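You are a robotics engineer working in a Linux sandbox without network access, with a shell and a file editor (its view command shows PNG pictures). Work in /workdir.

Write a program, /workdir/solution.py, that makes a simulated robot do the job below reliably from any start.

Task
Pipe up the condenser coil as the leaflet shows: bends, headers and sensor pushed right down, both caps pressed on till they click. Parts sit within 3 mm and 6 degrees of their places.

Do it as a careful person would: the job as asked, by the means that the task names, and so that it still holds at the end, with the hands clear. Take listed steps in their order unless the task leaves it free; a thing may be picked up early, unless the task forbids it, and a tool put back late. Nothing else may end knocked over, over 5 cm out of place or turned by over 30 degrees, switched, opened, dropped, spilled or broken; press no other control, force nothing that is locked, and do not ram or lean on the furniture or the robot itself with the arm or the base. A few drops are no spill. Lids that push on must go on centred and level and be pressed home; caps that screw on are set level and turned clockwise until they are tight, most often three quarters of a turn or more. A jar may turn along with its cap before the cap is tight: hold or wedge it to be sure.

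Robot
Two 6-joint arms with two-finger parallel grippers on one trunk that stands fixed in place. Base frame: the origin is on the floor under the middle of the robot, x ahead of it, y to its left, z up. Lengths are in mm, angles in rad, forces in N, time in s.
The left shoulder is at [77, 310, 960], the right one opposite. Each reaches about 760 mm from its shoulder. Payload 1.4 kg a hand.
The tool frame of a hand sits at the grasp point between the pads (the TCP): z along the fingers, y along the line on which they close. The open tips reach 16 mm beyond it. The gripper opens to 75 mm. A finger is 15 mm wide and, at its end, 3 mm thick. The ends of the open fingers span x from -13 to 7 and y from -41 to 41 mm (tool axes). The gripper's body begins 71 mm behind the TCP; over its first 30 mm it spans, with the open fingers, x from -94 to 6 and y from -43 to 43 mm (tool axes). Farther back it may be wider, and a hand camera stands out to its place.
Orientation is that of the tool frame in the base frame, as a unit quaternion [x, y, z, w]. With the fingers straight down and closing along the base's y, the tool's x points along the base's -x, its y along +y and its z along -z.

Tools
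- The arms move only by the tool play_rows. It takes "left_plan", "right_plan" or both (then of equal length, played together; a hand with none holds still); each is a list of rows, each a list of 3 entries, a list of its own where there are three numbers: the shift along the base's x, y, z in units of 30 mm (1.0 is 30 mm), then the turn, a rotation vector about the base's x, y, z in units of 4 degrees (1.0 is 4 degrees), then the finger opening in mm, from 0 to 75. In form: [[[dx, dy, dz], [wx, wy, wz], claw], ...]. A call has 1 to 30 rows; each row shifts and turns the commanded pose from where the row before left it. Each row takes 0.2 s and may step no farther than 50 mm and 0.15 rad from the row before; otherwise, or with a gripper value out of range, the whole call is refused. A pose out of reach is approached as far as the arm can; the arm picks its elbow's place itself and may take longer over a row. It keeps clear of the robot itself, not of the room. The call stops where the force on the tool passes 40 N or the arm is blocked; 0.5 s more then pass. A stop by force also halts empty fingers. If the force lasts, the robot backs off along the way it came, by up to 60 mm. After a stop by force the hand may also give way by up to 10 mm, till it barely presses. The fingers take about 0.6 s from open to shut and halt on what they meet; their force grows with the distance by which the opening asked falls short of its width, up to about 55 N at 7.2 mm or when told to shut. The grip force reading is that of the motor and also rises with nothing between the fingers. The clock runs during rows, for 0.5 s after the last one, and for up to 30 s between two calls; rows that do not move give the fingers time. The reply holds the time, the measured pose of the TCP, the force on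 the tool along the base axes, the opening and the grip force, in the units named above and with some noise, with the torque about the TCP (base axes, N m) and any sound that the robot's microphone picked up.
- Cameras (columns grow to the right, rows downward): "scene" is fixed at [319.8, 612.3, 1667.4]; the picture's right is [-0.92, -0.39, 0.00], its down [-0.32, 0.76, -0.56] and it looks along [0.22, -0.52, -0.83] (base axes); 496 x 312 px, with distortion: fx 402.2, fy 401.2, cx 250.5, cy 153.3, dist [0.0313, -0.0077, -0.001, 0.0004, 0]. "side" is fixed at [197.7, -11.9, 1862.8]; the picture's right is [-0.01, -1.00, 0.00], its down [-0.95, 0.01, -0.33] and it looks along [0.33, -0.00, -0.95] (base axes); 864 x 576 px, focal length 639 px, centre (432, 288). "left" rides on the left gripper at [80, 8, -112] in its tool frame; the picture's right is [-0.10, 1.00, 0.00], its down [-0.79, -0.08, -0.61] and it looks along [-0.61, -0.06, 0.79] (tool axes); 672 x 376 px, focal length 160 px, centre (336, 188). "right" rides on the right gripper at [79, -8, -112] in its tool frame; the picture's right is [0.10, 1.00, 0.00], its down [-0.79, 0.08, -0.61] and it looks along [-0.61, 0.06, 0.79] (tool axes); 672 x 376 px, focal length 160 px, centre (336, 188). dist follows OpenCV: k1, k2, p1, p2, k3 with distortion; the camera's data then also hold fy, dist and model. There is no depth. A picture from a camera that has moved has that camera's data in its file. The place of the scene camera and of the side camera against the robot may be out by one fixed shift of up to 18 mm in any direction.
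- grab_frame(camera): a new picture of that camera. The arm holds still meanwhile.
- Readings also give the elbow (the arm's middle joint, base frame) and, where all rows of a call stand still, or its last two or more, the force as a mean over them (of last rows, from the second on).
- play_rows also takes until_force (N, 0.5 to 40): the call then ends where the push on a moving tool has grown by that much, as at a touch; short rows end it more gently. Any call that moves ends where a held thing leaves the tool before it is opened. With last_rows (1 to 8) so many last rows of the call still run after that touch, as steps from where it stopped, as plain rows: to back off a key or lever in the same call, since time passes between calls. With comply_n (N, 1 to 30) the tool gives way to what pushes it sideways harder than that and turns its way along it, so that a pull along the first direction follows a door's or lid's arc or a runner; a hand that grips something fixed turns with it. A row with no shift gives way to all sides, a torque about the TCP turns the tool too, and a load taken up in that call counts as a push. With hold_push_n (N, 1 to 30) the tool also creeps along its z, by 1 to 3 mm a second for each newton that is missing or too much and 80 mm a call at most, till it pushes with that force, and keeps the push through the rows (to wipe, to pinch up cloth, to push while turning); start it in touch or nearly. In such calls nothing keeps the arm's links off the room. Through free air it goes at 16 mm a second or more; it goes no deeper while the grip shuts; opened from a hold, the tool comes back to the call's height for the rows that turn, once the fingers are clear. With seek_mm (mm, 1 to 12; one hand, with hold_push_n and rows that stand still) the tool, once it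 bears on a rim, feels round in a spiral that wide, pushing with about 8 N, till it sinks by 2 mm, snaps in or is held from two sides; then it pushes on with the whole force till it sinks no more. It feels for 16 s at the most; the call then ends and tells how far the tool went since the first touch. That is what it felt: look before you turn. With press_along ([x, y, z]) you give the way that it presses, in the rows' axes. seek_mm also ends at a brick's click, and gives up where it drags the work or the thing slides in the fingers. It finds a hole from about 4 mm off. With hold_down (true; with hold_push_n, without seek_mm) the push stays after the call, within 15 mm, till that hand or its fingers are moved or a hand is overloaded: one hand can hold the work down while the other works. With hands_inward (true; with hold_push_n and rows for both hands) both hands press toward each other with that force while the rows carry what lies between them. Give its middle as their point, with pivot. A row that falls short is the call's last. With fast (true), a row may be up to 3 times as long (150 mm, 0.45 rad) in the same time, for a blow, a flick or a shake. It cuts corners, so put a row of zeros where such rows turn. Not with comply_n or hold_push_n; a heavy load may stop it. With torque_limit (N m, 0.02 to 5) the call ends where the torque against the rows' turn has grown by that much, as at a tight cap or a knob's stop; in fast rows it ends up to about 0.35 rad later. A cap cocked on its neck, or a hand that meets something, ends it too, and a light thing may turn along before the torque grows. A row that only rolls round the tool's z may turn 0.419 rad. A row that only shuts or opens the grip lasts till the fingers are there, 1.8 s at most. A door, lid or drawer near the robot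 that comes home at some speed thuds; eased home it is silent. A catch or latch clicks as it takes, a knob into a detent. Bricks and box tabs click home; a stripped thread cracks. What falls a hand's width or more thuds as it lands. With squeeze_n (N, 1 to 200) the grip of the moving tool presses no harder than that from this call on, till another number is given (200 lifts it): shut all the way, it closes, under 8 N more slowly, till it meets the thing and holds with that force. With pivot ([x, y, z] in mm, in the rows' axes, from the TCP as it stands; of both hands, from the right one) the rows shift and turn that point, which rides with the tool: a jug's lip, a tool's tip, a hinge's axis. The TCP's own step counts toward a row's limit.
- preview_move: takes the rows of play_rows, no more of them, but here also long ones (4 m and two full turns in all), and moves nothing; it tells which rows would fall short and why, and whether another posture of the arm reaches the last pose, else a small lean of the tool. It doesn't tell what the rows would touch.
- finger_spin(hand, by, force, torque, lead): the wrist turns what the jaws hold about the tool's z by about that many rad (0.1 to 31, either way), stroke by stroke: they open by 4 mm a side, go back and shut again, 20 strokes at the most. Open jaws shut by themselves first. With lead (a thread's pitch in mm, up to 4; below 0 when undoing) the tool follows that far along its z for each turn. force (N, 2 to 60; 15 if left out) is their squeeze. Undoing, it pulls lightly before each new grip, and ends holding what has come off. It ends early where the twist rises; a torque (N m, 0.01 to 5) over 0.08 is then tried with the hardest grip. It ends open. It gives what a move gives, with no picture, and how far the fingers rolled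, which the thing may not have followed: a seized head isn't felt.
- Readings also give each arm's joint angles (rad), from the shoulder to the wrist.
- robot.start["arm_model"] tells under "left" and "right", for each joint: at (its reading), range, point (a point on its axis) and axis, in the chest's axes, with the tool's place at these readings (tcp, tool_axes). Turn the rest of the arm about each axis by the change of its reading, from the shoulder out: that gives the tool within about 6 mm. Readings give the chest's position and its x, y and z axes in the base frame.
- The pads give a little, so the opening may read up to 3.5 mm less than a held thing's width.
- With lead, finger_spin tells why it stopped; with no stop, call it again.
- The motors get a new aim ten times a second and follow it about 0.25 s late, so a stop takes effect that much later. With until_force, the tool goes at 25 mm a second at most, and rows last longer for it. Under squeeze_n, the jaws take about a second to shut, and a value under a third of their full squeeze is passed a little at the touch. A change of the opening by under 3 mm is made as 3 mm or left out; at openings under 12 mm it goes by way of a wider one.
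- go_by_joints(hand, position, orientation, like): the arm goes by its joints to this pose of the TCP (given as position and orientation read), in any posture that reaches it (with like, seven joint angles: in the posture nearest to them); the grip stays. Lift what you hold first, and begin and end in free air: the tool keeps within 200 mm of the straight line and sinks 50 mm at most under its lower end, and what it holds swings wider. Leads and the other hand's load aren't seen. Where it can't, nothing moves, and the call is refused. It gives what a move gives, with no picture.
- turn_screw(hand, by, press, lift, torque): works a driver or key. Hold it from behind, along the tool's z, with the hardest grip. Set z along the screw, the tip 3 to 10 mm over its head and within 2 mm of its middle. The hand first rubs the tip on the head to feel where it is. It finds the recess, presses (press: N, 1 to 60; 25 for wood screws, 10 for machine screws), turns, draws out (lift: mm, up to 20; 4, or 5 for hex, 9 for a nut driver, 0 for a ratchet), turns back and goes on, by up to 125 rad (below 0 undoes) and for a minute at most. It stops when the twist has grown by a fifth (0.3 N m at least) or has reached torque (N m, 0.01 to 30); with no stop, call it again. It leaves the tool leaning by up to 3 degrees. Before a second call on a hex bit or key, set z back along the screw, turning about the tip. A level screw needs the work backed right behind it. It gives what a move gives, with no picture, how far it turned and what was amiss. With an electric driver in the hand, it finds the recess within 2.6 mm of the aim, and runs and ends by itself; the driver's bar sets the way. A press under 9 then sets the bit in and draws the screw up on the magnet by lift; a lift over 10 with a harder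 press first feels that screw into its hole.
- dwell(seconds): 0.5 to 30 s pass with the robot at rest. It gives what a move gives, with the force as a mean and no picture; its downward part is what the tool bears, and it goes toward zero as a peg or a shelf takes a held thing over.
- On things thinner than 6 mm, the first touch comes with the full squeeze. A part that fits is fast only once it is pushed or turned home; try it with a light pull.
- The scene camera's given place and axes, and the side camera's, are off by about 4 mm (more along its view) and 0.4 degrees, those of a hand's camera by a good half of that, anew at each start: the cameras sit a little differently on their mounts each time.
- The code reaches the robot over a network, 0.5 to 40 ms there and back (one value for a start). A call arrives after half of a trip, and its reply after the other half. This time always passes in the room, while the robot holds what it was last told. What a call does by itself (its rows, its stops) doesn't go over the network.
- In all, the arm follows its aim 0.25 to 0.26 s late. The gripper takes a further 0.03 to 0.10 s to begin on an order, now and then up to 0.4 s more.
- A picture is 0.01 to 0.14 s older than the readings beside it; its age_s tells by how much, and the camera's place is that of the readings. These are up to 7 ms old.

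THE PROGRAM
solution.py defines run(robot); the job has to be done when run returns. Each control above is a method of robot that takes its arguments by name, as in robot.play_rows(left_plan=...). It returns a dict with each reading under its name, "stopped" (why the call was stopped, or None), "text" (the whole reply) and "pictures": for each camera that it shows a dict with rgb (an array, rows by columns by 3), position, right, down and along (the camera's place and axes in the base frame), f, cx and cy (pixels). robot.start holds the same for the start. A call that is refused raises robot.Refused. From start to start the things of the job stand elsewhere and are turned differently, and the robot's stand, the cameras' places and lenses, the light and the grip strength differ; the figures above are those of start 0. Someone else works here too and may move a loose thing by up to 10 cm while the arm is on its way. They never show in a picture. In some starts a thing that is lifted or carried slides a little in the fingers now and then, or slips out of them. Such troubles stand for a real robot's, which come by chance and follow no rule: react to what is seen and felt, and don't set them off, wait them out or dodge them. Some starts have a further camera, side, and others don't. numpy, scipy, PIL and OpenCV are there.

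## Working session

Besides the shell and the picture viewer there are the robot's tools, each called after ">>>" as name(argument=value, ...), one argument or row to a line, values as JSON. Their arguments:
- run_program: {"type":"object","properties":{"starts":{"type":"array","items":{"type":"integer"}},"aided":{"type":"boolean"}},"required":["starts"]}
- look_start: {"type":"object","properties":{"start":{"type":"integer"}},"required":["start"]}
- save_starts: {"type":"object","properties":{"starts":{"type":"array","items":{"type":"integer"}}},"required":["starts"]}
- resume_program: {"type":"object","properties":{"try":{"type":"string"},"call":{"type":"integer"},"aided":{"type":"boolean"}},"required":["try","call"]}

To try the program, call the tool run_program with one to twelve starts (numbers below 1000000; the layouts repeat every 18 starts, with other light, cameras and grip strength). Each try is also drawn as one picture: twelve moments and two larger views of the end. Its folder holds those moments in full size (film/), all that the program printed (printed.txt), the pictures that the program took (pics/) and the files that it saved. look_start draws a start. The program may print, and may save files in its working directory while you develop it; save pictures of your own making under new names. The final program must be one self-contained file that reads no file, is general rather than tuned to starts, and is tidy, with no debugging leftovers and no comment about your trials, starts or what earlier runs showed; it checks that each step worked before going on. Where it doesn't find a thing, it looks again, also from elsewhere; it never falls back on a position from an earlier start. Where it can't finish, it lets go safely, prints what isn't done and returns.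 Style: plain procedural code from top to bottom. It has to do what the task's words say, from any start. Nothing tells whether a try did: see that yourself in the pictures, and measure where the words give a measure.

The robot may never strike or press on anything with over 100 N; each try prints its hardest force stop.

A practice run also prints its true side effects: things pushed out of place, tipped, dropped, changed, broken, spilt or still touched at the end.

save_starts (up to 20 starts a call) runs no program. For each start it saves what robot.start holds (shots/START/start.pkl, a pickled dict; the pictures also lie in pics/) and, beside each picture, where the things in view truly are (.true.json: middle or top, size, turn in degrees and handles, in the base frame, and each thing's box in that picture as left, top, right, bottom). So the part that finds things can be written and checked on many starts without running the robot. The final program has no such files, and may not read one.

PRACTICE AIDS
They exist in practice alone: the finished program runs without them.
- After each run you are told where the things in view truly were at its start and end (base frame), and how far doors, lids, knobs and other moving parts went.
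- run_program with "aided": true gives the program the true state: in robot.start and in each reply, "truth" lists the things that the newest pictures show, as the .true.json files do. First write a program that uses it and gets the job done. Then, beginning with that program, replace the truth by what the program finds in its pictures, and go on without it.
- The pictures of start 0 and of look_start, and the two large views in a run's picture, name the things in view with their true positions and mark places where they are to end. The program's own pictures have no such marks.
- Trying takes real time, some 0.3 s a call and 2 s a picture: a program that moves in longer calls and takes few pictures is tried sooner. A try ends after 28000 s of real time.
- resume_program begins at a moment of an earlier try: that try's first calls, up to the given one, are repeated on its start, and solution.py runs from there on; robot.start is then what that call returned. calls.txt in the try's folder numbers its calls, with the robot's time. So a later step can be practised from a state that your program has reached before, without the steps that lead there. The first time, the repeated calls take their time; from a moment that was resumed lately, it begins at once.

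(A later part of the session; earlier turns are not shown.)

```bash
cd /workdir && cat p/a_head.py p/b_shapes.py p/g_grasp.py
```

```text
"""Pipe up the condenser coil: bends, headers, caps and sensor, in the leaflet's order.

Lengths are in mm and poses are 4x4 matrices. Everything is reckoned in a world frame that is tied to the
coil: each hand picture that shows the coil also refines a model of how that arm differs from its readings.
"""
from types import SimpleNamespace

import cv2
import numpy as np
from scipy import ndimage
from scipy.spatial.transform import Rotation

S = SimpleNamespace()  # the robot, its last readings, the arms' state and the things found


class Trouble(Exception):
    """A step did not work, so things have to be looked at afresh."""


MISHAPS = (Trouble, ValueError, IndexError)  # the last two where a search has nothing to go on


# ---------------------------------------------------------------- poses

def frame(R=np.eye(3), p=(0, 0, 0)):
    T = np.eye(4)
    T[:3, :3], T[:3, 3] = R, p
    return T


def turn(axis, angle):
    c, s = np.cos(angle), np.sin(angle)
    rows = {'x': [[1, 0, 0], [0, c, -s], [0, s, c]], 'y': [[c, 0, s], [0, 1, 0], [-s, 0, c]],
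            'z': [[c, -s, 0], [s, c, 0], [0, 0, 1]]}
    return np.array(rows[axis])


def at(x, y, z, yaw=0):
    return frame(turn('z', np.radians(yaw)), (x, y, z))


def up(z):
    return frame(p=(0, 0, z))


def inv(T):
    return frame(T[:3, :3].T, -T[:3, :3].T @ T[:3, 3])


def carry(T, X):
    return np.asarray(X, float) @ T[:3, :3].T + T[:3, 3]


def twist(v):
    return frame(Rotation.from_rotvec(v[3:]).as_matrix(), v[:3])


def untwist(T):
    return np.r_[T[:3, 3], Rotation.from_matrix(T[:3, :3]).as_rotvec()]


def adjoint(T):
    """Turns a small twist in the axes of T into the same motion in the axes that T is given in."""
    R = T[:3, :3]
    return np.block([[R, np.cross(T[:3, 3], R.T).T], [np.zeros((3, 3)), R]])


def spread(*sigma):
    """Covariance of a pose from three lengths and three angles in degrees."""
    return np.diag(np.r_[sigma[:3], np.radians(sigma[3:])] ** 2)


def yaw_of(T):
    return np.degrees(np.arctan2(T[1, 0], T[0, 0]))


def leaning(T, angle):
    """T leant towards the robot about its own origin."""
    return frame(turn('y', np.radians(-angle)) @ T[:3, :3], T[:3, 3])


def lean_of(T):
    return np.degrees(np.arccos(np.clip(T[2, 2], -1, 1)))


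# ---------------------------------------------------------------- shapes: lists of (colour, corners of a convex piece)

GREY, COPPER, RED, BLUE, YELLOW, BLACK, SLATE, HIDDEN = range(8)
COLOUR = np.array([[150, 150, 146], [150, 98, 58], [165, 42, 42], [45, 95, 175], [190, 175, 30],
                   [50, 50, 50], [75, 90, 110], [60, 60, 60]], float)
TABLE, MOUTH, BLOCK = 740.0, 853.5, 755.0  # heights of the table, the coil's tube mouths and the holders
PITCH, ROW, PLATE = 38.1, 33.0, -17.9
MOUTHS = np.array([[(1 - row) * ROW, (3.75 - col - (row == 1) / 2) * PITCH, 0] for row in range(3) for col in range(8)])
WELL = np.array([30.1, -167.0, 5.2])
RINGS = [(RED, MOUTHS[0]), (RED, MOUTHS[4]), (BLUE, MOUTHS[19]), (BLUE, MOUTHS[23]), (YELLOW, WELL * [1, 1, 0])]


def ring(centre, radius, axis=(0, 0, 1), n=28):
    axis = np.array(axis, float)
    u = np.cross(axis, [0, 1, 0] if abs(axis[1]) < 0.9 else [1, 0, 0])
    u /= np.linalg.norm(u)
    t = np.arange(n) * 2 * np.pi / n
    return np.add(centre, 1.004 * radius * (np.outer(np.cos(t), u) + np.outer(np.sin(t), np.cross(axis, u))))


def loft(colour, sections):
    return [(colour, np.vstack(pair)) for pair in zip(sections, sections[1:])]


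def turned(colour, profile, origin=(0, 0, 0), axis=(0, 0, 1)):
    return loft(colour, [ring(np.add(origin, np.multiply(axis, z)), r, axis) for z, r in profile])


def box(colour, low, high):
    return [(colour, np.array([[x, y, z] for x in (low[0], high[0]) for y in (low[1], high[1])
                               for z in (low[2], high[2])], float))]


def moved(shape, T):
    return [(colour, carry(T, X)) for colour, X in shape]


def coil_shape():
    shape = [(colour, ring(centre + [0, 0, PLATE], 13.3)) for colour, centre in RINGS]
    for centre in MOUTHS:
        shape += turned(COPPER, [(0, 8.55), (-2.8, 7.12), (-13.4, 7.12), (PLATE, 6.05)], centre)
    return shape + turned(COPPER, [(0, 5.4), (PLATE - WELL[2], 5.4)], WELL)


def bend_shape():
    r, half, straight = 6.0, PITCH / 2, 17.6
    arc = [ring((half * np.cos(a), 0, straight + half * np.sin(a)), r, (-np.sin(a), 0, np.cos(a)))
           for a in np.linspace(0, np.pi, 13)]
    return loft(COPPER, [ring((half, 0, 0), r)] + arc + [ring((-half, 0, 0), r)])


def header_shape(colour, r, stub):
    shape = turned(COPPER, [(60, stub), (75, stub), (95, stub)])
    for s in (1, -1):
        shape += turned(COPPER, [(1.1, 6.05), (15, 6.05), (35, 6.05), (60, 6.05)], (s * 2 * PITCH, 0, 0))
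        for tint, stations in ((COPPER, (0, 13, 27.3)), (colour, (27.3, 42, 57.1)), (COPPER, (57.1, 72, 88.8))):
            shape += turned(tint, [(s * x, r) for x in stations], (0, 0, 60), (1, 0, 0))
    return shape


FINGER = np.array([[16, 3, -8, 3.5, 3], [0, 4.4, -21, 5.6, 5.5], [-28, 6, -43, 14, 10], [-52, 7, -69, 24, 16],
                   [-60, 7, -94, 26, 16]])  # z, front x, back x, thickness at the front and at the back


def gripper_shape(opening):
    y = opening / 2
    shape = box(HIDDEN, (-94, -43, -90), (6, 43, -60)) + box(HIDDEN, (-100, -y - 30, -62), (6, y + 30, -51))
    for s in (1, -1):
        shape += loft(BLACK, [np.array([[f, s * y, z], [f, s * (y + t), z], [b, s * (y + u), z], [b, s * y, z]])
                              for z, f, b, t, u in FINGER[:4]])
    return shape + turned(HIDDEN, [(-85, 30), (-150, 30)], (-44, 0, 0))


COIL = coil_shape()
COIL_BODY = [piece for x, y, z in ((53, 183, PLATE), (66, 203, -77), (68, 217, -103))
             for piece in box(GREY, (-x, -y, TABLE - MOUTH), (x, y, z))]
LEAFLET = box(GREY, (135, -200, TABLE - MOUTH), (400, 235, 100))
CAPS = {'inlet header': 'red cap', 'outlet header': 'blue cap'}
SHAPES = {
    'bend': bend_shape(),
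    'inlet header': header_shape(RED, 9.25, 7.6),
    'outlet header': header_shape(BLUE, 7.7, 5.95),
    'red cap': turned(RED, [(0, 11), (17.2, 10), (18, 9.2)]),
    'blue cap': turned(BLUE, [(0, 9.3), (17.2, 8.3), (18, 7.5)]),
    'sensor': (turned(GREY, [(0, 3), (24.9, 3)]) + turned(YELLOW, [(24.9, 6.2), (26.2, 7.55), (45.4, 7.55), (46.7, 6.2)])
               + turned(BLACK, [(46.7, 4.7), (53.1, 4.7), (53.7, 4.1)])),
}


# ---------------------------------------------------------------- choosing a grasp

TIP = np.array([3.0, 0, 16])  # the corner of the fingertips that is lowest when the camera is underneath
PAD = np.array([-4.0, 0, 7])  # the middle of the pads' ends
EDGE = np.array([-3.0, 0, 12.5])  # the point of the pads that can meet a thin part that lies on the table
CLEAR = 16  # how much wider than a part the fingers open
ASKEW = 15  # the fitness that is lost with each degree that a part leans as it is seated
SEAT, STAND, LAY = range(3)  # what is done with a part that is taken
CHOICES = [(20, SEAT), (20, STAND), (0, SEAT), (0, STAND), (20, LAY), (0, LAY)]  # in order of liking, with the fitness needed
CHOICES += [(least, aim) for least in (-30, -60, -100) for aim in (SEAT, STAND, LAY)]


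def grasp(R, spot, point, width, cost=0.0, clear=CLEAR, dip=0.0, flaw=0.0):
    """The tool turned by R in a part's axes, with a point of the tool at a spot of the part. It dips lower to grip."""
    return SimpleNamespace(T=frame(R, np.subtract(spot, R @ point)), width=width, opening=width + clear, cost=cost, dip=dip, flaw=flaw)


def pinches(bearings, tilts, height, width, past=0.0, cost=0.0, clear=CLEAR):
    """Grasps of something upright, with a level closing axis and the fingertips at that height, that far past its middle."""
    return [grasp(pointing(0, 0, 0, b, t)[:3, :3], carry(at(0, 0, height, b), (past, 0, 0)), TIP, width,
                  cost + 0.2 * abs(t - 35), clear) for b in bearings for t in tilts]


def cap_grasps(width):
    """The flatter the hand lies, the higher it has to grip to keep its camera off the table."""
    around = range(0, 360, 5)
    return (pinches(around, range(10, 53, 2), 5, width, 1.5) + pinches(around, [54], 8, width, 2, 8)
            + pinches(around, [56], 12.2, width, 0.5, 25))


def tube_grasps(spots, leans, width):
    """Grasps of a tube along x, with the fingers leaning along it."""
    return [grasp(turn('z', side) @ turn('y', np.radians(180 - lean)), spot, PAD, width, 0.15 * abs(lean) + 0.1 * abs(spot[0]))
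            for spot in spots for lean in leans for side in (0, np.pi)]


def header_grasps(r, stub):
    """A header is hard to place by eye when the camera looks along it from the level of its tube."""
    grasps = pinches(range(0, 360, 6), range(20, 78, 4), 75, 2 * stub, 3)
    grasps += tube_grasps([(x, 0, 60) for x in (-55, -35, 35, 55)], range(-30, 61, 6), 2 * r)
    for g in grasps:
        g.flaw = np.clip(80 - np.linalg.norm((carry(g.T, LENS) - [0, 0, 60])[1:]), 0, 50)
    return grasps


def across(spot, axis, width):
    """A hold on a tube: its spot, the lines along which the fingers may close, and its width."""
    return np.array(spot), ring((0, 0, 0), 1 / 1.004, axis, 40), width


def spanning(spot, slant, width):
    """A hold round the whole of a bend: on both legs, or slanting from one foot to the far shoulder."""
    return np.array(spot), np.outer((1, -1), turn('y', np.radians(-slant))[:, 0]), width


GRASPS = {
    'bend': (pinches((90, -90), [*range(14, 54, 2), *range(54, 59)], 11.5, 50.8, 1.2) + pinches((90, -90), [56], 12.3, 50.8, 1.2, 4)
             + tube_grasps([(0, 0, 36.65)], range(-30, 64, 3), 12.7)),
    'inlet header': header_grasps(9.5, 7.9),
    'outlet header': header_grasps(7.94, 6.35),
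    'red cap': cap_grasps(21.3),
    'blue cap': cap_grasps(18),
    'sensor': pinches(range(0, 360, 5), range(10, 66, 3), 30, 15.7, 2.5, clear=26),
}
HOLDS = {
    'bend': ([spanning((0, 0, 13), 0, 50.8)]
             + [spanning((-2.3 * s, 0, 16), a * s, 55.5) for s in (1, -1) for a in (25, 30, 35, 40, 45)]
             + [across((19.05 * np.cos(a), 0, 17.6 + 19.05 * np.sin(a)), (-np.sin(a), 0, np.cos(a)), 12.7)
                for a in np.radians(range(0, 181, 15))]
             + [across((x, 0, z), (0, 0, 1), 12.7) for x in (-19.05, 19.05) for z in (6, 12)]),
    'inlet header': [across((0, 0, 83), (0, 0, 1), 15.8)] + [across((x, 0, 60), (1, 0, 0), 19) for x in (-25, 25)],
    'outlet header': [across((0, 0, 83), (0, 0, 1), 12.7)] + [across((x, 0, 60), (1, 0, 0), 15.9) for x in (-25, 25)],
    'red cap': [across((0, 0, 10), (0, 0, 1), 21.3)],
    'blue cap': [across((0, 0, 10), (0, 0, 1), 18)],
    'sensor': [across((0, 0, 37), (0, 0, 1), 15.7)],
}
STEADY = ('bend', 'red cap', 'blue cap')  # parts that right themselves when they are stood a little askew
LYING = {'bend': 6.4, 'inlet header': 7, 'outlet header': 6.5, 'red cap': 11, 'blue cap': 9.3, 'sensor': 7.6}  # height of the foot


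def fallen_grasps(kind, T):
    """Grasps of a part that lies anyhow, with a nearly level closing axis and the fingers at any lean.

    Where there is little room, the fingers barely open, and find the last of the way down by themselves.
    """
    grasps, above = [], T[2, :3]
    manners = (PAD, CLEAR, 3, 0), (EDGE, CLEAR, 3, 8), (EDGE, 6, 3, 14), (EDGE, 5, 7, 30), (EDGE, 5, 11, 50), (EDGE, 5, 14, 70)
    for spot, lines, width in HOLDS[kind]:
        for y in lines[abs(lines @ above) < 0.35]:
            z = (y * (y @ above) - above) / np.sqrt(1 - (y @ above) ** 2)
            cost = 80 * abs(y @ above) + 0.3 * np.linalg.norm(np.cross(y, spot - middle_of(kind)))
            for lean in range(-40, 53, 4):
                R = np.array([np.cross(y, z), y, z]).T @ turn('y', np.radians(-lean))
                grasps += [grasp(R, spot + dip * above, point, width, cost + 0.1 * abs(lean), clear, dip, flaw)
                           for point, clear, dip, flaw in manners]
    return grasps


def stances(kind, G):
    """The ways to leave a part on the table that is gripped from G (in its axes), with a merit for each."""
    roll = 0 if kind in TURNS else np.degrees(np.arctan2(G[1, 1], G[0, 1]))
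    leans = (0, 7, -7) if kind in STEADY else (0,)
    ways = [(100 - abs(a), up(TABLE) @ twist(np.r_[0, 0, 0, G[:3, 1] * np.radians(a)])) for a in leans]
    ways += [(0, up(TABLE + LYING[kind]) @ frame(turn('x', s * np.pi / 2)) @ at(0, 0, 0, -roll)) for s in (1, -1)]
    return [(merit, T) for merit, T in ways if abs((T @ G)[2, 1]) < 0.27 and (T @ G)[2, 2] < (-0.2 if merit else -0.4)]


def bare_table():
    return [np.full(CELLS, TABLE + gap, np.float32) for gap in GAPS]


def leaving_merit(kind, grasps):
    """For each grasp, the merit of the best way in which it can leave the part on the table: above 0 if that is upright."""
    merit, points = np.full(len(grasps), NEVER), gripper_points(40)
    for k, g in enumerate(grasps):
        for bonus, T in stances(kind, g.T):
            if carry(T @ g.T, points)[:, 2].min() > TABLE + (3 if bonus else -1):
                merit[k] = max(merit[k], bonus)
    return merit


def raising_merit(kind, spots, maps):
    """For each of these poses, which differ only in place and heading, how well a part can be stood up from it."""
    points = gripper_points(40)
    grasps = [g for g in fallen_grasps(kind, spots[0]) if g.flaw < 10 and carry(spots[0] @ g.T, points)[:, 2].min() > TABLE]
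    grasps = [g for g, merit in zip(grasps, leaving_merit(kind, grasps)) if merit > 0]
    merit = np.full(len(spots), -60.0)
    for g in grasps[::len(grasps) // 16 + 1]:
        for hand in SIDE:
            merit = np.maximum(merit, fitness(hand, spots @ g.T, maps, gripper_points(g.opening)))
    return merit


def ways_round(kind, T):
    return [T @ at(0, 0, 0, angle) for angle in TURNS.get(kind, range(0, 360, 15))]


def seatings(kind, seat):
    """The poses in which a part can enter its seat. Where the arm's reach ends, a short part may lean a little."""
    return [leaning(T, angle) for angle in ((0, 2, 4, 6) if kind in STEADY else (0,)) for T in ways_round(kind, seat)]


def ratings(hand, grasps, places, maps, wanted=True, taking=True):
    """The fitness of each wanted grasp for a part at each of these places. Taking it also needs a good view of it."""
    poses, flaws = np.array([g.T for g in grasps]), np.array([g.flaw for g in grasps])
    openings = np.array([g.opening if taking else g.width + CLEAR for g in grasps])
    merit = np.full((len(places), len(poses)), NEVER)
    for opening in set(openings):
        points = gripper_points(opening)
        for row, T in zip(merit, places):
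            some = wanted & (openings == opening) & (abs(poses[:, :3, 1] @ T[2, :3]) < (0.4 if taking else 0.27))
            row[some] = fitness(hand, T @ poses[some], maps, points)
            if taking:
                row[some] -= flaws[some] + 40 * (1 - in_sight(maps, T @ poses[some], PAD))
            else:
                row[some] -= ASKEW * lean_of(T)
    return merit


def plan(parts, grasps, targets, least, whim, wish=None):
    """The best part, hand and grasp, of those with at least that fitness at the part and at one of the targets, if any.

    whim varies the choice, and wish gives each hand a further merit for each grasp.
    """
    before, after, options = relief(taking=parts), relief(parts if len(parts) == 1 else ()), []
    for hand in SIDE:
        taking = ratings(hand, grasps, [part.T for part in parts], before, wish[hand] > NEVER / 2 if wish else True)
        putting = ratings(hand, grasps, targets, after, taking.max(0) >= least, False).max(0) if targets else least
        merit = np.where((taking >= least) & (putting >= least), taking + putting, NEVER)
        merit += S.random.normal(0, whim, merit.shape) - [g.cost for g in grasps] + (wish[hand] if wish else 0)
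        for row, part in zip(merit, parts):
            row += 10 * (part.T[2, 3] < TABLE + 3) + SIDE[hand] * part.T[1, 3] / 20  # leave what both hands can reach
            options.append(SimpleNamespace(merit=row.max(), part=part, hand=hand, grasp=grasps[row.argmax()], targets=targets))
    best = max(options, key=lambda option: option.merit)
    return best if best.merit > NEVER / 2 else None


def free_spots(kind, stance=up(TABLE)):
    """Poses in which such a part can rest on the table in that stance, with room around it."""
    spots = np.array([at(x, y, 0, yaw) for x in range(370, 660, 30) for y in range(-480, 481, 30) for yaw in range(0, 360, 30)])
    around = np.vstack([ring((*X.mean(0)[:2], TABLE + 12.5), r, n=8) for _, X in moved(SHAPES[kind], stance) for r in (8, 20)])
    return spots[clearance(relief(), spots, around) == GAPS[-1]] @ stance


def handy_spots(kind, seat, least):
    """Free places on the table from which a part is taken well with the grasp that best suits its seat.

    There are two lists: the best places, and the best of those that the other hand can reach too.
    """
    maps, grasps, suits = relief(), GRASPS[kind], {}
    for hand, side in SIDE.items():
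        taking = ratings(hand, grasps, [at(430, 250 * side, TABLE, yaw) for yaw in range(0, 360, 30)], bare_table()).max(0)
        seating = ratings(hand, grasps, seatings(kind, seat), maps, taking >= least, False).max(0)
        worse = np.minimum(taking, seating)
        suits[hand] = np.where(worse >= least, worse - [g.cost / 2 for g in grasps], NEVER)
    hand = max(SIDE, key=lambda name: suits[name].max())
    if suits[hand].max() == NEVER:
        return []
    g, spots = grasps[suits[hand].argmax()], free_spots(kind)
    merit = fitness(hand, spots @ g.T, maps, gripper_points(g.opening)) - 40 * (1 - in_sight(maps, spots @ g.T, PAD))
    order = np.argsort(np.linalg.norm(spots[:, :2, 3] - [430, 250 * SIDE[hand]], axis=1) / 100 - merit)
    spots = spots[order[merit[order] >= least]]
    return [[T for spot in some[:30 if kind in TURNS else 6] for T in ways_round(kind, spot)]
            for some in (spots, spots[abs(spots[:, 1, 3]) < 70]) if len(some)]


def choose(parts, job, wish=None):
    """A plan that leads straight to the seat if there is a good one, or else to a spot where the grip is changed."""
    upright = [part for part in parts if lean_of(part.T) < 9 or part is job.part and job.entered]
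    fallen = [(part, fallen_grasps(part.kind, part.T)) for part in parts if not wish and not any(part is other for other in upright)]
    leaving, whim, seats = {}, min(2 * job.tries, 8), seatings(job.kind, job.seat)
    for least, aim in sorted(CHOICES, key=lambda choice: job.set_down * choice[1]):
        option = None
        if upright and aim != LAY:
            for targets in [seats] if aim == SEAT else handy_spots(job.kind, job.seat, least):
                option = option or plan(upright, GRASPS[job.kind], targets, least, whim, wish)
        for k, (part, grasps) in enumerate(fallen):
            if not option and aim == SEAT and job.kind not in STEADY:
                option = plan([part], grasps, seats, least, whim)
            elif not option and aim != SEAT:
                leaving[k] = leaving[k] if k in leaving else leaving_merit(job.kind, grasps)
                merit = np.where((leaving[k] > 0) | (aim == LAY), leaving[k], NEVER)
                option = plan([part], grasps, [], least, whim, dict.fromkeys(SIDE, merit))
        if option:
            option.direct = aim == SEAT
            return option
    return None
```

```bash
cd /workdir && cat p/h_work.py
```

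```text
# ---------------------------------------------------------------- taking a part and seating it

def part_pose(hand):
    return tool_pose(hand) @ camera_mount(hand) @ S.arms[hand].held.grip


def foot(hand):
    """The foot of the held part, in the tool's axes."""
    return (camera_mount(hand) @ S.arms[hand].held.grip)[:3, 3]


def holding(hand, T):
    """The tool pose that puts the held part at T."""
    return T @ inv(camera_mount(hand) @ S.arms[hand].held.grip)


def refit(v, part, f):
    """In place of a poor fit, a clearly better one that allows for a part that leans or lies some way off."""
    if f.score > 0.65:
        return f
    loose, others = spread(6, 6, 4, 3, 3, 3), scenery([part])
    wide = max(search(v, part.shape, f.T, loose, (12, 12, 6), others=others),
               fit([v], part.shape, f.T, loose, (12, 10, 8, 6, 4, 3, 2, 1.5, 1.5), others), key=worth)
    note('refit', f.score, f.count, wide.score, wide.count, deg(untwist(inv(f.T) @ wide.T)))
    return wide if wide.score > 0.65 and worth(wide) > 1.5 * worth(f) else f


def close_in(hand, part, f, g, goal, within):
    """Bring the open fingers to where goal puts them for that grasp, and fit the part again from there."""
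    shake = adjoint(g.T) @ spread(0.7, 1.3, 0.7, 0.15, 0.15, 0.15) @ adjoint(g.T).T
    part.T = f.T
    settle(hand, goal, PAD, within, height=within + 0.5)
    v = glance(hand)
    f = refit(v, part, fit([v], part.shape, f.T, f.cov + shake, (4, 3, 2, 1.5, 1.5), scenery([part])))
    keep('pre', v, Tp=f.T, kind=part.kind); note('found', f.score, f.count, deg(untwist(inv(part.T) @ f.T)))
    if f.points > 40 and f.score < 0.28:
        raise Trouble('the part is not where it was')
    return f


def pick(option):
    """Look at the part from three heights on the way down to it, and grip it; a little deeper if the grip is poor.

    Returns False if the part turns out to lean otherwise than was thought, so that another grasp has to be chosen.
    """
    hand, part, g = option.hand, option.part, option.grasp
    use(hand)
    travel(hand, raised(hand, part.T @ g.T, 60), g.opening)
    v = glance(hand)
    f = refit(v, part, search(v, part.shape, part.T, resting(part.T, 8, 2, 1), (14, 14, 0), others=scenery([part])))
    keep('pre', v, Tp=f.T, kind=part.kind); note('found', f.score, f.count, deg(untwist(inv(part.T) @ f.T)))
    if f.score < 0.45 or np.linalg.norm(carry(f.T - part.T, middle_of(part.kind))) > 14:
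        raise Trouble('the part is not where it was')
    if lean_of(inv(part.T) @ f.T) > 9:
        part.T = f.T
        return False
    f = close_in(hand, part, f, g, raised(hand, f.T @ g.T, 25), 3)
    for deeper, slack in ((0, 1.85), (1.3, 2.1), (1.3, 3)):
        for _ in range(3):
            f = close_in(hand, part, f, g, up(-g.dip) @ f.T @ g.T @ up(deeper), 1.6)
            aside = carry(inv(tool_pose(hand)) @ up(-g.dip) @ f.T @ g.T @ up(deeper), PAD) - PAD
            note('aside', aside)
            if np.linalg.norm(aside * [1, 0.6, 1]) < 2:
                break
        part.grip = part.gripped = inv(tool_pose(hand) @ frame(p=(0, aside[1], 0)) @ camera_mount(hand)) @ f.T
        width = set_fingers(hand, 0)
        note('grip', width, g.width)
        if -slack < width - g.width < 1.5:
            S.arms[hand].held, part.T, part.seated, part.done = part, None, False, False
            return True
        set_fingers(hand, g.opening)
    raise Trouble('the grip missed')


def lift(hand, height):
    """Lift the held part by that height, however much its weight bends the arm."""
    S.arms[hand].settled = 0
    settle(hand, raised(hand, tool_pose(hand), height), PAD, 15, 3, 10)
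    check_hold(hand)


def see_held(hand, needed=True):
    """Correct the arm's place and the grip on the held part from a picture, also where it has slid or swung in the fingers.

    The fingers' shadow on a bend can look like its top edge, so a bend has slid only if it has left bare background.
    """
    check_hold(hand)
    part, v, others = S.arms[hand].held, look(hand), scenery()
    T, pads = v.T @ part.gripped, tool_pose(hand) @ frame(p=PAD)
    A = adjoint(inv(T) @ pads)
    firm, loose, far = spread(1, 1, 1, 2, 2, 2), A @ spread(2.5, 1, 2.5, 5, 6, 5) @ A.T, (6, 4, 3, 2, 1.5, 1.5)
    if part.kind in CAPS:  # a header swings easily in the fingers, and shows it well
        f = fit([v], part.shape, v.T @ part.grip, loose, far, others, T)
    else:
        f = fit([v], part.shape, v.T @ part.grip, firm, others=others, expected=T)
    keep('held', v, Tp=f.T, kind=part.kind, gripped=T); note('held', v.anchored, untwist(S.arms[hand].drift)[:3], f.score, f.count, deg(untwist(inv(T) @ f.T)), S.reading[hand + '_width'])
    slid = [(up(-drop) @ T, T) for drop in (-4, 0, 4, 8, 12)]
    swung = [(pads @ frame(turn('y', np.radians(a))) @ inv(pads) @ T,) * 2 for a in range(-75, 76, 15)]
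    for guesses, doubt, poor, gain in ((slid, firm, 0.72, 1.25), (slid, loose, 0.55, 1.4), (swung, loose, 0.45, 1.4)):
        if f.score < poor:
            doubt = doubt + resting(T, 0, 6, 0)
            other = max((fit([v], part.shape, start, doubt, far, others, expected) for start, expected in guesses), key=worth)
            shadow = part.kind == 'bend' and f.score > 0.33 and vacated(v, part.shape, f.T, other.T, others) < 0.5
            if other.score > 0.6 and worth(other) > max(gain * worth(f), 15) and not shadow:
                f, part.gripped = other, inv(v.T) @ other.T
            keep('slid', v, Tp=other.T, kind=part.kind); note('slid', other.score, other.count, f is other, (other.T - T)[:3, 3], deg(untwist(inv(T) @ other.T))[3:])
    if f.score > 0.3:
        part.grip = inv(v.T) @ f.T
    elif needed:
        raise Trouble('the part is not seen in the hand')


def best_way(hand, seat):
    """The pose in which the held part, as it is gripped, goes best into its seat."""
    targets, maps, width = np.array(seatings(S.arms[hand].held.kind, seat)), relief(), S.reading[hand + '_width']
    merit = fitness(hand, up(6) @ holding(hand, targets), maps, gripper_points(width + 4))
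    if merit.max() < NEVER / 2:
        raise Trouble('the grip does not suit the seat')
    merit += np.maximum(fitness(hand, holding(hand, targets), maps, gripper_points(width + CLEAR)), -50)
    return targets[np.argmax(merit - [2 * ASKEW * lean_of(T) for T in targets])]


def nearest_way(hand, seat):
    """The way round in which the held part is in its seat."""
    return min(ways_round(S.arms[hand].held.kind, seat), key=lambda T: np.linalg.norm(T - part_pose(hand)))


def give(hand, T):
    """How far the foot of a part held at T moves for each newton that pushes it up."""
    q, point = joints_for(hand, holding(hand, T)), foot(hand)
    pushed = q + torques(hand, q, [0, 0, 0.01], point) / STIFFNESS
    return 100 * (carry(forward(hand, pushed), point) - carry(forward(hand, q), point))


def proud(hand, target):
    """How high the held part is above its seat."""
    check_hold(hand)
    return (part_pose(hand) - target)[2, 3]


def half_span(kind):
    """How far a part's legs are from its middle."""
    return 2 * PITCH if kind in CAPS else PITCH / 2 * (kind == 'bend')


def astray(kind, T, target):
    """How far beside its place the worse leg of a part is."""
    legs = [[s * half_span(kind), 0, 0] for s in (1, -1)]
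    return np.linalg.norm((carry(T, legs) - carry(target, legs))[:, :2], axis=1).max()


def line_up(hand, T):
    """Bring the held part to T in free air, by eye."""
    kind = S.arms[hand].held.kind
    settle(hand, holding(hand, up(9) @ T), foot(hand), 3, height=6)
    for count in range(5):
        see_held(hand)
        note('hover', (part_pose(hand) - T)[:3, 3], np.degrees(part_pose(hand)[:2, 2]), astray(kind, part_pose(hand), T))
        if count and astray(kind, part_pose(hand), T) < 1.4 + half_span(kind) / 100:
            break
        settle(hand, holding(hand, T), foot(hand), 1.1, 3)


def wiggle(hand, T):
    """Press the held part lightly towards T while circling and twisting it, until it gets there.

    A bend is hardly moved sideways, as it would tip over in the fingers.
    """
    kind, width, t = S.arms[hand].held.kind, S.reading[hand + '_width'], np.linspace(0, np.pi, 24)
    radius, twisting = (1.2, 4) if kind == 'bend' else (3, 1.8 * (kind in CAPS))
    for size, phase in ((0.7, 0), (1, 2), (1.3, 4)):
        way = []
        for swell, a, b in zip(size * np.sin(t), 4 * t + phase, 4 * t):
            shift = at(radius * swell * np.cos(a), radius * swell * np.sin(a), 0, twisting * swell * np.sin(b))
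            q = joints_for(hand, holding(hand, T @ shift))
            way.append(q + torques(hand, q, [0, 0, -1.3], foot(hand)) / STIFFNESS)
        stopped = play(hand, steps(hand, commanded(hand), way[0], 4) + trembling(way, 1.4, 1.4) + way[-1:])
        note('wiggle', (part_pose(hand) - T)[:3, 3], S.reading[hand + '_width'])
        if stopped or proud(hand, T) < 0 or S.reading[hand + '_width'] < width - 0.8:
            break


def away(hand, T):
    """The level direction from the hand's camera to a part held at T, along which it is judged least well."""
    sight = (T - holding(hand, T) @ camera_mount(hand))[:3, 3] * [1, 1, 0]
    return sight / np.linalg.norm(sight)


def hemmed_in(hand):
    """Whether the held part is stopped both ways when it is nudged to and fro, as it is inside a tube but not beside it."""
    T = part_pose(hand)
    for way in (-away(hand, T), away(hand, T)):
        glide(hand, holding(hand, frame(p=8 * way) @ T), 2)
        note('nudged', (part_pose(hand) - T)[:3, 3] @ way, (part_pose(hand) - T)[:3, 3])
        if (part_pose(hand) - T)[:3, 3] @ way > 5:
            return False
    glide(hand, holding(hand, T), 2)
    return True


def insert(hand, target, depth, beyond):
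    """Lower the held part into its seat, aiming that far beyond it. Tells whether it is seen to have gone in."""
    skid = give(hand, target) / give(hand, target)[2] * [1, 1, 0]  # on a rim, for each mm that the hand goes on down
    aim = frame(p=beyond * away(hand, target) - 3 * skid) @ target
    note('aim', (aim - target)[:2, 3])
    line_up(hand, up(depth + 7) @ aim)
    for height in (depth - 7, max(depth - 14, -2)):
        glide(hand, holding(hand, up(height) @ aim), 1.5)
        note('sunk', (part_pose(hand) - target)[:3, 3], np.degrees(part_pose(hand)[:2, 2]))
    if proud(hand, target) > depth - 6:
        wiggle(hand, up(depth - 6) @ target)
        note('wiggled', (part_pose(hand) - target)[:3, 3], np.degrees(part_pose(hand)[:2, 2]))
    if not -6 < proud(hand, target) < depth - 5:
        return False
    glide(hand, holding(hand, up(max(proud(hand, target) - 5, -2)) @ target), 1.5)
    see_held(hand)
    note('centred', (part_pose(hand) - target)[:3, 3], np.degrees(part_pose(hand)[:2, 2]), astray(S.arms[hand].held.kind, part_pose(hand), target))
    return astray(S.arms[hand].held.kind, part_pose(hand), target) < 4.5 and -6 < proud(hand, target) < depth - 5


def push_down(hand, target):
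    """Take the held part right down in its seat and hold it straight there."""
    for force in (0, 4, 0):
        if proud(hand, target) < 4 and lean_of(inv(target) @ part_pose(hand)) < 2:
            break
        if force and proud(hand, target) >= 4:
            glide(hand, holding(hand, target), 3, force, foot(hand))
        glide(hand, holding(hand, up(-2) @ target), 2)
        see_held(hand)
        note('pushed', (part_pose(hand) - target)[:3, 3], np.degrees(part_pose(hand)[:2, 2]))


def thrust(hand, target, forces):
    """Lean on the held part as hard as the wrist allows, then give it short thrusts until it is heard to click.

    This ends at once where the part turns out not to rest on anything.
    """
    T, point = holding(hand, up(proud(hand, target)) @ target), foot(hand)
    rest = joints_for(hand, T)
    yields = torques(hand, rest, [0, 0, -1], point) / STIFFNESS
    steady = min(7, 0.11 / abs(yields[3:]).max())
    base = rest + yields * steady
    stopped = glide(hand, T, 8, steady, point)
    for force in forces:
        if stopped or clicked() or proud(hand, target) < -7:
            break
        way = steps(hand, base, rest + yields * force, 140, 0.4)
        stopped = play(hand, steps(hand, commanded(hand), base, 10)) or play(hand, way + way[-2::-1] + [base], fast=True)
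        note('thrust', force, (part_pose(hand) - target)[:3, 3], S.heard)
    glide(hand, holding(hand, up(np.clip(proud(hand, target), -1, 4)) @ target), 8)


def clicked():
    return any('snap' in sound or 'click' in sound for sound in S.heard)


def release(hand, T, height):
    """Let go of the held part, which is expected at T, and lift the hand by that height."""
    arm = S.arms[hand]
    part, arm.held = arm.held, None
    part.T = T
    set_fingers(hand, min(S.reading[hand + '_width'] + CLEAR, 75))
    glide(hand, raised(hand, tool_pose(hand), height))
    return part


def resting_place(hand, handy):
    """Where to leave the held part: at one of the handy poses, else upright, else lying so that it can be raised."""
    kind, maps, options = S.arms[hand].held.kind, relief(), []
    points = gripper_points(min(S.reading[hand + '_width'] + CLEAR, 75))
    room = cv2.distanceTransform((maps[0] <= TABLE).astype(np.uint8), cv2.DIST_L2, 3) * CELL
    groups = [(bonus, free_spots(kind, stance)) for bonus, stance in stances(kind, holding(hand, np.eye(4)))]
    for bonus, spots in groups + [(200, np.array(handy))] * bool(handy):
        i, j = ((spots[:, :2, 3] - CORNER) / CELL).astype(int).T
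        merit = bonus + fitness(hand, up(0 if bonus else 5) @ holding(hand, spots), maps, points) + np.minimum(room[i, j], 80) / 4
        merit -= np.linalg.norm(spots[:, :2, 3] - [430, 250 * SIDE[hand]], axis=1) / 50
        best = np.argsort(-merit)[:600]
        options += zip(merit[best] + (0 if bonus else raising_merit(kind, spots[best], maps) - 50), spots[best])
    merit, T = max(options, key=lambda option: option[0], default=(NEVER, None))
    note('rest', merit, T[:3, 3] if options else 0, lean_of(T) if options else 0)
    if merit < NEVER / 2:
        raise Trouble('there is no place to leave the part')
    return T


def stand(hand, handy=()):
    """Leave the held part on the table."""
    see_held(hand, False)
    T, part = resting_place(hand, handy), S.arms[hand].held
    travel(hand, raised(hand, holding(hand, T), 45))
    see_held(hand, False)
    settle(hand, holding(hand, up(12) @ T), foot(hand), 3)
    see_held(hand, False)
    middle = carry(camera_mount(hand) @ part.grip, middle_of(part.kind))
    glide(hand, holding(hand, T), 1.5, min(10 / give(hand, T)[2], 3.5), middle)
    note('stood', (part_pose(hand) - T)[:3, 3], np.degrees(part_pose(hand)[:2, 2]))
    rest = levelled(part.kind, part_pose(hand))
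    release(hand, up((T - rest)[2, 3]) @ rest, 55)
    if lean_of(rest) > 9:  # a part that is laid down turns or rolls as it is let go
        forget(part)
        look_into([], part.kind, rest)
        if missing(part.kind):
            raise Trouble('the part is not seen where it was left')


def measure(views, part, target):
    """The best fit of a part that should be in its seat, from the nearest pictures together and from each alone."""
    near = sorted((v for v in views if v.anchored), key=lambda v: np.linalg.norm((v.T - target)[:3, 3]))[:3] or views[:1]
    others, doubt = scenery([part]), spread(0.8, 0.8, 5, 4, 4, 1.5)
    for group in [near] * (len(near) > 1) + [[v] for v in near]:
        f = fit(group, part.shape, target, doubt, (5, 4, 3, 2, 1.5, 1.5), others)
        keep('free', group[0], Tp=f.T, kind=part.kind); note('seen', part.kind, len(group), group[0].anchored, f.score, f.count, (f.T - target)[:3, 3], np.degrees(f.T[:2, 2]))
        if f.score > 0.55 and f.count > 25 and max(coloured(v, part.shape, f.T, others) for v in group) > 0.3:
            return f.T
    return None


def judge(views, job):
    """Measure a job's part. Tells whether it is right down and upright, or None if the pictures do not show that.

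    A cap that has clicked is one piece with its header, so that is measured in its place.
    """
    base = job.on or job
    T = measure(views, base.part, base.seat)
    if T is None:
        return None
    good = abs(T - base.seat)[2, 3] < 2.5 and lean_of(T) < (3 if base.kind in CAPS else 8)
    base.part.T = base.seat if good else T
    job.part.T, job.part.done = base.part.T @ inv(base.seat) @ job.seat, good
    job.entered = astray(base.kind, T, base.seat) < 3.5 and (T - base.seat)[2, 3] < base.depth - 5
    base.part.done = base.part.done and job.entered
    return good


def put(hand, job):
    """Bring the held part over its seat and put it in; a cap until it clicks."""
    S.heard = []
    for beyond in (0, 2, -2, 3.5, -3.5):
        target = best_way(hand, job.seat)
        travel(hand, raised(hand, holding(hand, target), job.depth + 35))
        see_held(hand)
        if insert(hand, target, job.depth, beyond) and (job.kind != 'sensor' or hemmed_in(hand)):
            push_down(hand, target)
            if job.forces:
                thrust(hand, target, job.forces)
            if clicked() or not job.on:
                return
        lift(hand, job.depth + 15 - proud(hand, target))
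    raise Trouble('the part does not go home')


def confirm(views, job):
    """Judge a job's part, and forget it if it is not seen in its seat."""
    if judge(views, job) is None:
        forget(job.part)
        job.part = None


def check_seat(hand, job):
    confirm(close_views(hand, (job.on or job).seat[:3, 3] + [0, 0, 30]), job)


def leave(hand, job):
    """Let go of a part in its seat and check it, from several sides if need be."""
    job.seat = nearest_way(hand, job.seat)
    job.part = release(hand, job.seat, 30)
    job.part.seated = True
    if not judge([look(hand)], job):
        check_seat(hand, job)
        if not job.part:
            raise Trouble('the part is not seen in its seat')
```

```bash
cd /workdir && cat p/k_job.py p/i_rake.py
```

```text
# ---------------------------------------------------------------- the job

TRIES = 10


def seat_between(a, b):
    """Where the foot of a part that joins two mouths belongs."""
    x, y, _ = MOUTHS[b] - MOUTHS[a]
    return S.coil @ at(*(MOUTHS[a] + MOUTHS[b])[:2] / 2, -12.5, np.degrees(np.arctan2(y, x)))


def list_jobs():
    """The leaflet's steps, each with the part's seat, how deep it goes in, the thrusts it may need and what it sits on."""
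    def job(kind, T, depth=12.5, forces=(), on=None):
        return SimpleNamespace(kind=kind, seat=T, depth=depth, forces=forces, on=on, part=None, entered=False,
                               clicked=False, set_down=False, tries=0)

    in_rows, diagonal = [(1, 2), (5, 6), (9, 10), (13, 14), (17, 18), (21, 22)], [(8, 16), (3, 11), (12, 20), (7, 15)]
    headers = [job('inlet header', seat_between(0, 4)), job('outlet header', seat_between(19, 23))]
    caps = [job(CAPS[on.kind], on.seat @ up(81), 15, (16, 20, 25, 30, 36, 44, 52), on) for on in headers]
    sensor = job('sensor', S.coil @ at(*WELL) @ up(-24), 24, (12,))
    return [job('bend', seat_between(*pair)) for pair in in_rows + diagonal] + headers + caps + [sensor]


def finished(job):
    return job.part is not None and job.part.done


def free_hand():
    """Lift the working hand clear, and leave what it still holds on the table. Tells whether a part has been lost."""
    hand = S.busy
    for _ in range(2):
        try:
            glide(hand, raised(hand, tool_pose(hand), 40))
            if S.arms[hand].held and S.reading[hand + '_width'] >= 6:
                stand(hand)
            break
        except MISHAPS as trouble:
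            print(trouble)
    lost, S.arms[hand].held = S.arms[hand].held, None
    if lost:
        set_fingers(hand, 75)
        forget(lost)
    return lost is not None


def recover(job):
    """After trouble with a job: free the hand, and see whether a lost part has gone into the seat."""
    job.clicked |= clicked()
    if S.busy and free_hand() and (job.clicked or not job.on):
        job.part = new_part(job.kind, job.seat, True)
        check_seat(S.busy, job)
    elif job.part and not job.part.done and not job.on:
        forget(job.part)
        job.part = None


def attempt(job):
    """Take a part for this job and seat it, or bring it to where it can be gripped better."""
    parts = [job.part] if job.part else [part for part in S.parts if part.kind == job.kind and not part.seated]
    parts = [part for part in parts if part.T[2, 3] > MOUTH + PLATE - 10] or parts  # one on the coil may be in the way
    if not parts:
        job.tries += 3
        raise Trouble('the part is not found')
    cap = far_cap(parts[0]) if job.kind in CAPS else None
    option = cap and choose(parts, job, rake_wish(parts[0], cap))
    if not option:
        cap, option = None, choose(parts, job)
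    if not option:
        if job.on and far_cap(job.on.part):  # the header has to come off again, to rake the cap nearer
            job.on.part.done = False
        job.tries += 3
        raise Trouble('the part is out of reach')
    say_plan(option)
    hand, in_place = option.hand, job.part and job.entered and option.direct and not cap
    if not pick(option):
        return
    job.part, job.set_down = None, not option.direct and bool(option.targets)
    if in_place:
        see_held(hand)
        push_down(hand, nearest_way(hand, job.seat))
        return leave(hand, job)
    lift(hand, 40)
    if cap:
        rake(hand, cap)
    if not option.direct:
        return stand(hand, option.targets)
    put(hand, job)
    leave(hand, job)


def next_job(jobs):
    """The first step that is not done, can be done now and has not been given up."""
    ready = [job for job in jobs if not finished(job) and job.tries < TRIES and (job.on is None or finished(job.on))]
    return ready[0] if ready else None


def work(jobs):
    """Do the open steps in their order. After any trouble the hand is freed and the table is surveyed again."""
    while next_job(jobs):
        job = next_job(jobs)
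        try:
            if S.upset:
                recover(S.upset)
            S.upset, S.heard = None, []
            if not S.surveyed:
                survey(jobs)
                S.surveyed = True
            if not finished(job):
                attempt(job)
        except MISHAPS as trouble:
            print(f'{job.kind}: {trouble}', S.reading['time'], S.heard)
            S.upset, S.surveyed = S.upset or job, False
        job.tries += 1


def withdraw():
    """Free the working hand and park it."""
    for _ in range(3):
        try:
            if S.busy:
                free_hand()
                use(None)
        except MISHAPS as trouble:
            print(trouble)


def inspect(jobs):
    """Measure all seated parts again from both hands, and from close by where one seems amiss."""
    views = []
    for hand, side in SIDE.items():
        withdraw()
        try:
            views += close_views(hand, carry(S.coil, (0, 90 * side, 40)))
        except MISHAPS as trouble:
            print(trouble)
    for v in views: keep('end', v, anchored=v.anchored)
    for job in filter(finished, jobs):
        if not any(other.on is job and other.part for other in jobs) and not judge(views, job):
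            try:
                check_seat(near_hand(job.seat[:3, 3]), job)
            except MISHAPS as trouble:
                print(trouble)


def set_up(robot):
    """Set up the arms' state, and find the coil, which fixes the world frame."""
    S.robot, S.reading, S.random = robot, robot.start, np.random.default_rng(0)
    S.arms, S.parts, S.fixtures, S.heard, S.upset, S.surveyed = {}, [], [], [], None, False
    S.busy = 'right'  # so that it is parked before the left hand sets out
    S.coil = find_coil()
    for hand in SIDE:
        set_up_arm(hand)


def run(robot):
    set_up(robot)
    if S.coil is None:
        print('nothing is done: the coil is not found')
        return
    jobs = list_jobs()
    work(jobs)
    inspect(jobs)
    work(jobs)
    withdraw()
    undone = [f'step {k + 1} ({job.kind})' for k, job in enumerate(jobs) if not finished(job)]
    print('not done: ' + ', '.join(undone) if undone else 'all parts are seated')
# ---------------------------------------------------------------- fetching a cap that is out of reach

STROKE, BEHIND = 24, 25  # how far one stroke draws the cap, and how far behind the cap's middle the leg comes down


def within_reach(cap, T, maps, enough):
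    """Whether a cap at T can be taken with some reach and room to spare."""
    hand = near_hand(cap.T[:3, 3])
    poses = at(*T[:3, 3], bearing_of(hand, T)) @ np.array([g.T for g in pinches(range(-45, 46, 15), range(26, 58, 4), 5, 0)])
    return fitness(hand, poses, maps, gripper_points(22 + CLEAR)).max() >= enough


def rake_poses(spot, bearing):
    """Header poses that dip one leg to the table at a spot, with the rest of the header nearer to the robot."""
    return np.array([at(*spot[:2], TABLE + 5.5, bearing + yaw) @ frame(turn('y', np.radians(dip))) @ at(-2 * PITCH, 0, 0, flip)
                     for yaw in range(-50, 51, 10) for dip in (8, 14) for flip in (0, 180)])


def rake_wish(header, cap):
    """For each hand, how well each grasp of the header suits raking the cap with it."""
    hand, grasps = near_hand(cap.T[:3, 3]), np.array([g.T for g in GRASPS[header.kind]])
    bearing = bearing_of(hand, cap.T)
    spot = carry(at(*cap.T[:3, 3], bearing), (BEHIND, 0, 0))
    merit = np.max([reach_merit(hand, T @ grasps, (0, 30)) for T in rake_poses(spot, bearing)], 0)
    in_view = abs(carry_all(grasps, LENS)[:, 1]) > 50
    by_stub = carry_all(grasps, PAD)[:, 2] > 70
    return {side: np.where(by_stub & (side == hand), merit + 25 * in_view, NEVER) for side in SIDE}


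def carry_all(poses, point):
    return poses[:, :3, :3] @ point + poses[:, :3, 3]


def plan_stroke(hand, cap):
    """The header's first pose, relative to the cap's place, and the pull that takes the cap towards a handy spot."""
    maps, points, options = relief([cap]), hand_points(hand), []
    bearing, rim = bearing_of(hand, cap.T), np.vstack([ring((0, 0, 10), r, n=12) for r in (5, 11)])
    for angle in range(-75, 76, 15):
        way = turn('z', np.radians(bearing + angle))[:, 0]
        for length in range(10, 130, 6):
            goal = frame(p=cap.T[:3, 3] - way * length)
            room = clearance(maps, goal[None], rim)[0]
            if room < 2:
                break
            if within_reach(cap, goal, maps, 42):
                pull = -way * (min(length, STROKE) + BEHIND - 16)
                starts = rake_poses(cap.T[:3, 3] + way * BEHIND, bearing)
                merit = np.min([fitness(hand, frame(p=pull * t) @ holding(hand, starts), maps, points) for t in (0, 0.5, 1)], 0)
                merit -= abs(np.arange(len(starts)) // 4 - 5)  # the less the header is turned, the better
                start = frame(p=-cap.T[:3, 3] * [1, 1, 0]) @ starts[merit.argmax()]
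                options.append((merit.max() - 0.3 * length + room, start, pull))
                break
    best = max(options, key=lambda option: option[0], default=(NEVER,))
    return best[1:] if best[0] > NEVER / 2 else None


def far_cap(header):
    """The cap that belongs on this header, if it stands out of reach."""
    for cap in S.parts:
        if cap.kind == CAPS.get(header.kind) and not cap.seated and not within_reach(cap, cap.T, relief([header, cap]), 35):
            return cap
    return None


def follow(hand, cap):
    """Find the cap again near where it is expected. Tells whether it was seen; it must be if it is in plain view."""
    v = glance(hand)
    f = search(v, cap.shape, cap.T, resting(cap.T, 8, 1.5, 1), (16, 16, 0), others=scenery([cap]) + held_shape(hand, v.T))
    keep('rake', v, Tp=f.T, kind=cap.kind); note('follow', f.score, f.count, f.T[:3, 3], (f.T - cap.T)[:3, 3])
    if f.points > 60 and f.score < 0.3:
        raise Trouble('the cap is not where it was')
    if f.score > 0.5 and f.count > 15:
        cap.T = f.T
    return cap.T is f.T


def rake(hand, cap):
    """Draw a far cap nearer, stroke by stroke, with a leg of the held header."""
    for _ in range(8):
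        stroke = None if within_reach(cap, cap.T, relief([cap]), 37) else plan_stroke(hand, cap)
        if stroke is None:
            return
        start, pull = stroke
        note('stroke', cap.T[:2, 3], pull, yaw_of(start))
        travel(hand, raised(hand, holding(hand, at(*cap.T[:2, 3], 0) @ start), 50))
        see_held(hand)
        for height, within in ((30, 3), (22, 1.5)):
            follow(hand, cap)
            settle(hand, holding(hand, at(*cap.T[:2, 3], height) @ start), foot(hand), within)
        T, way = holding(hand, at(*cap.T[:2, 3], 0) @ start), pull / np.linalg.norm(pull)
        glide(hand, T)
        note('down', miss(hand, T, foot(hand)))
        glide(hand, frame(p=pull) @ T, 2)
        note('pulled', miss(hand, frame(p=pull) @ T, foot(hand)))
        glide(hand, frame(p=pull - 8 * way + [0, 0, 30]) @ T)
        cap.T = frame(p=pull - (BEHIND - 16) * way) @ cap.T
        if not follow(hand, cap):
            travel(hand, raised(hand, tool_pose(hand), 90))
            follow(hand, cap)
```

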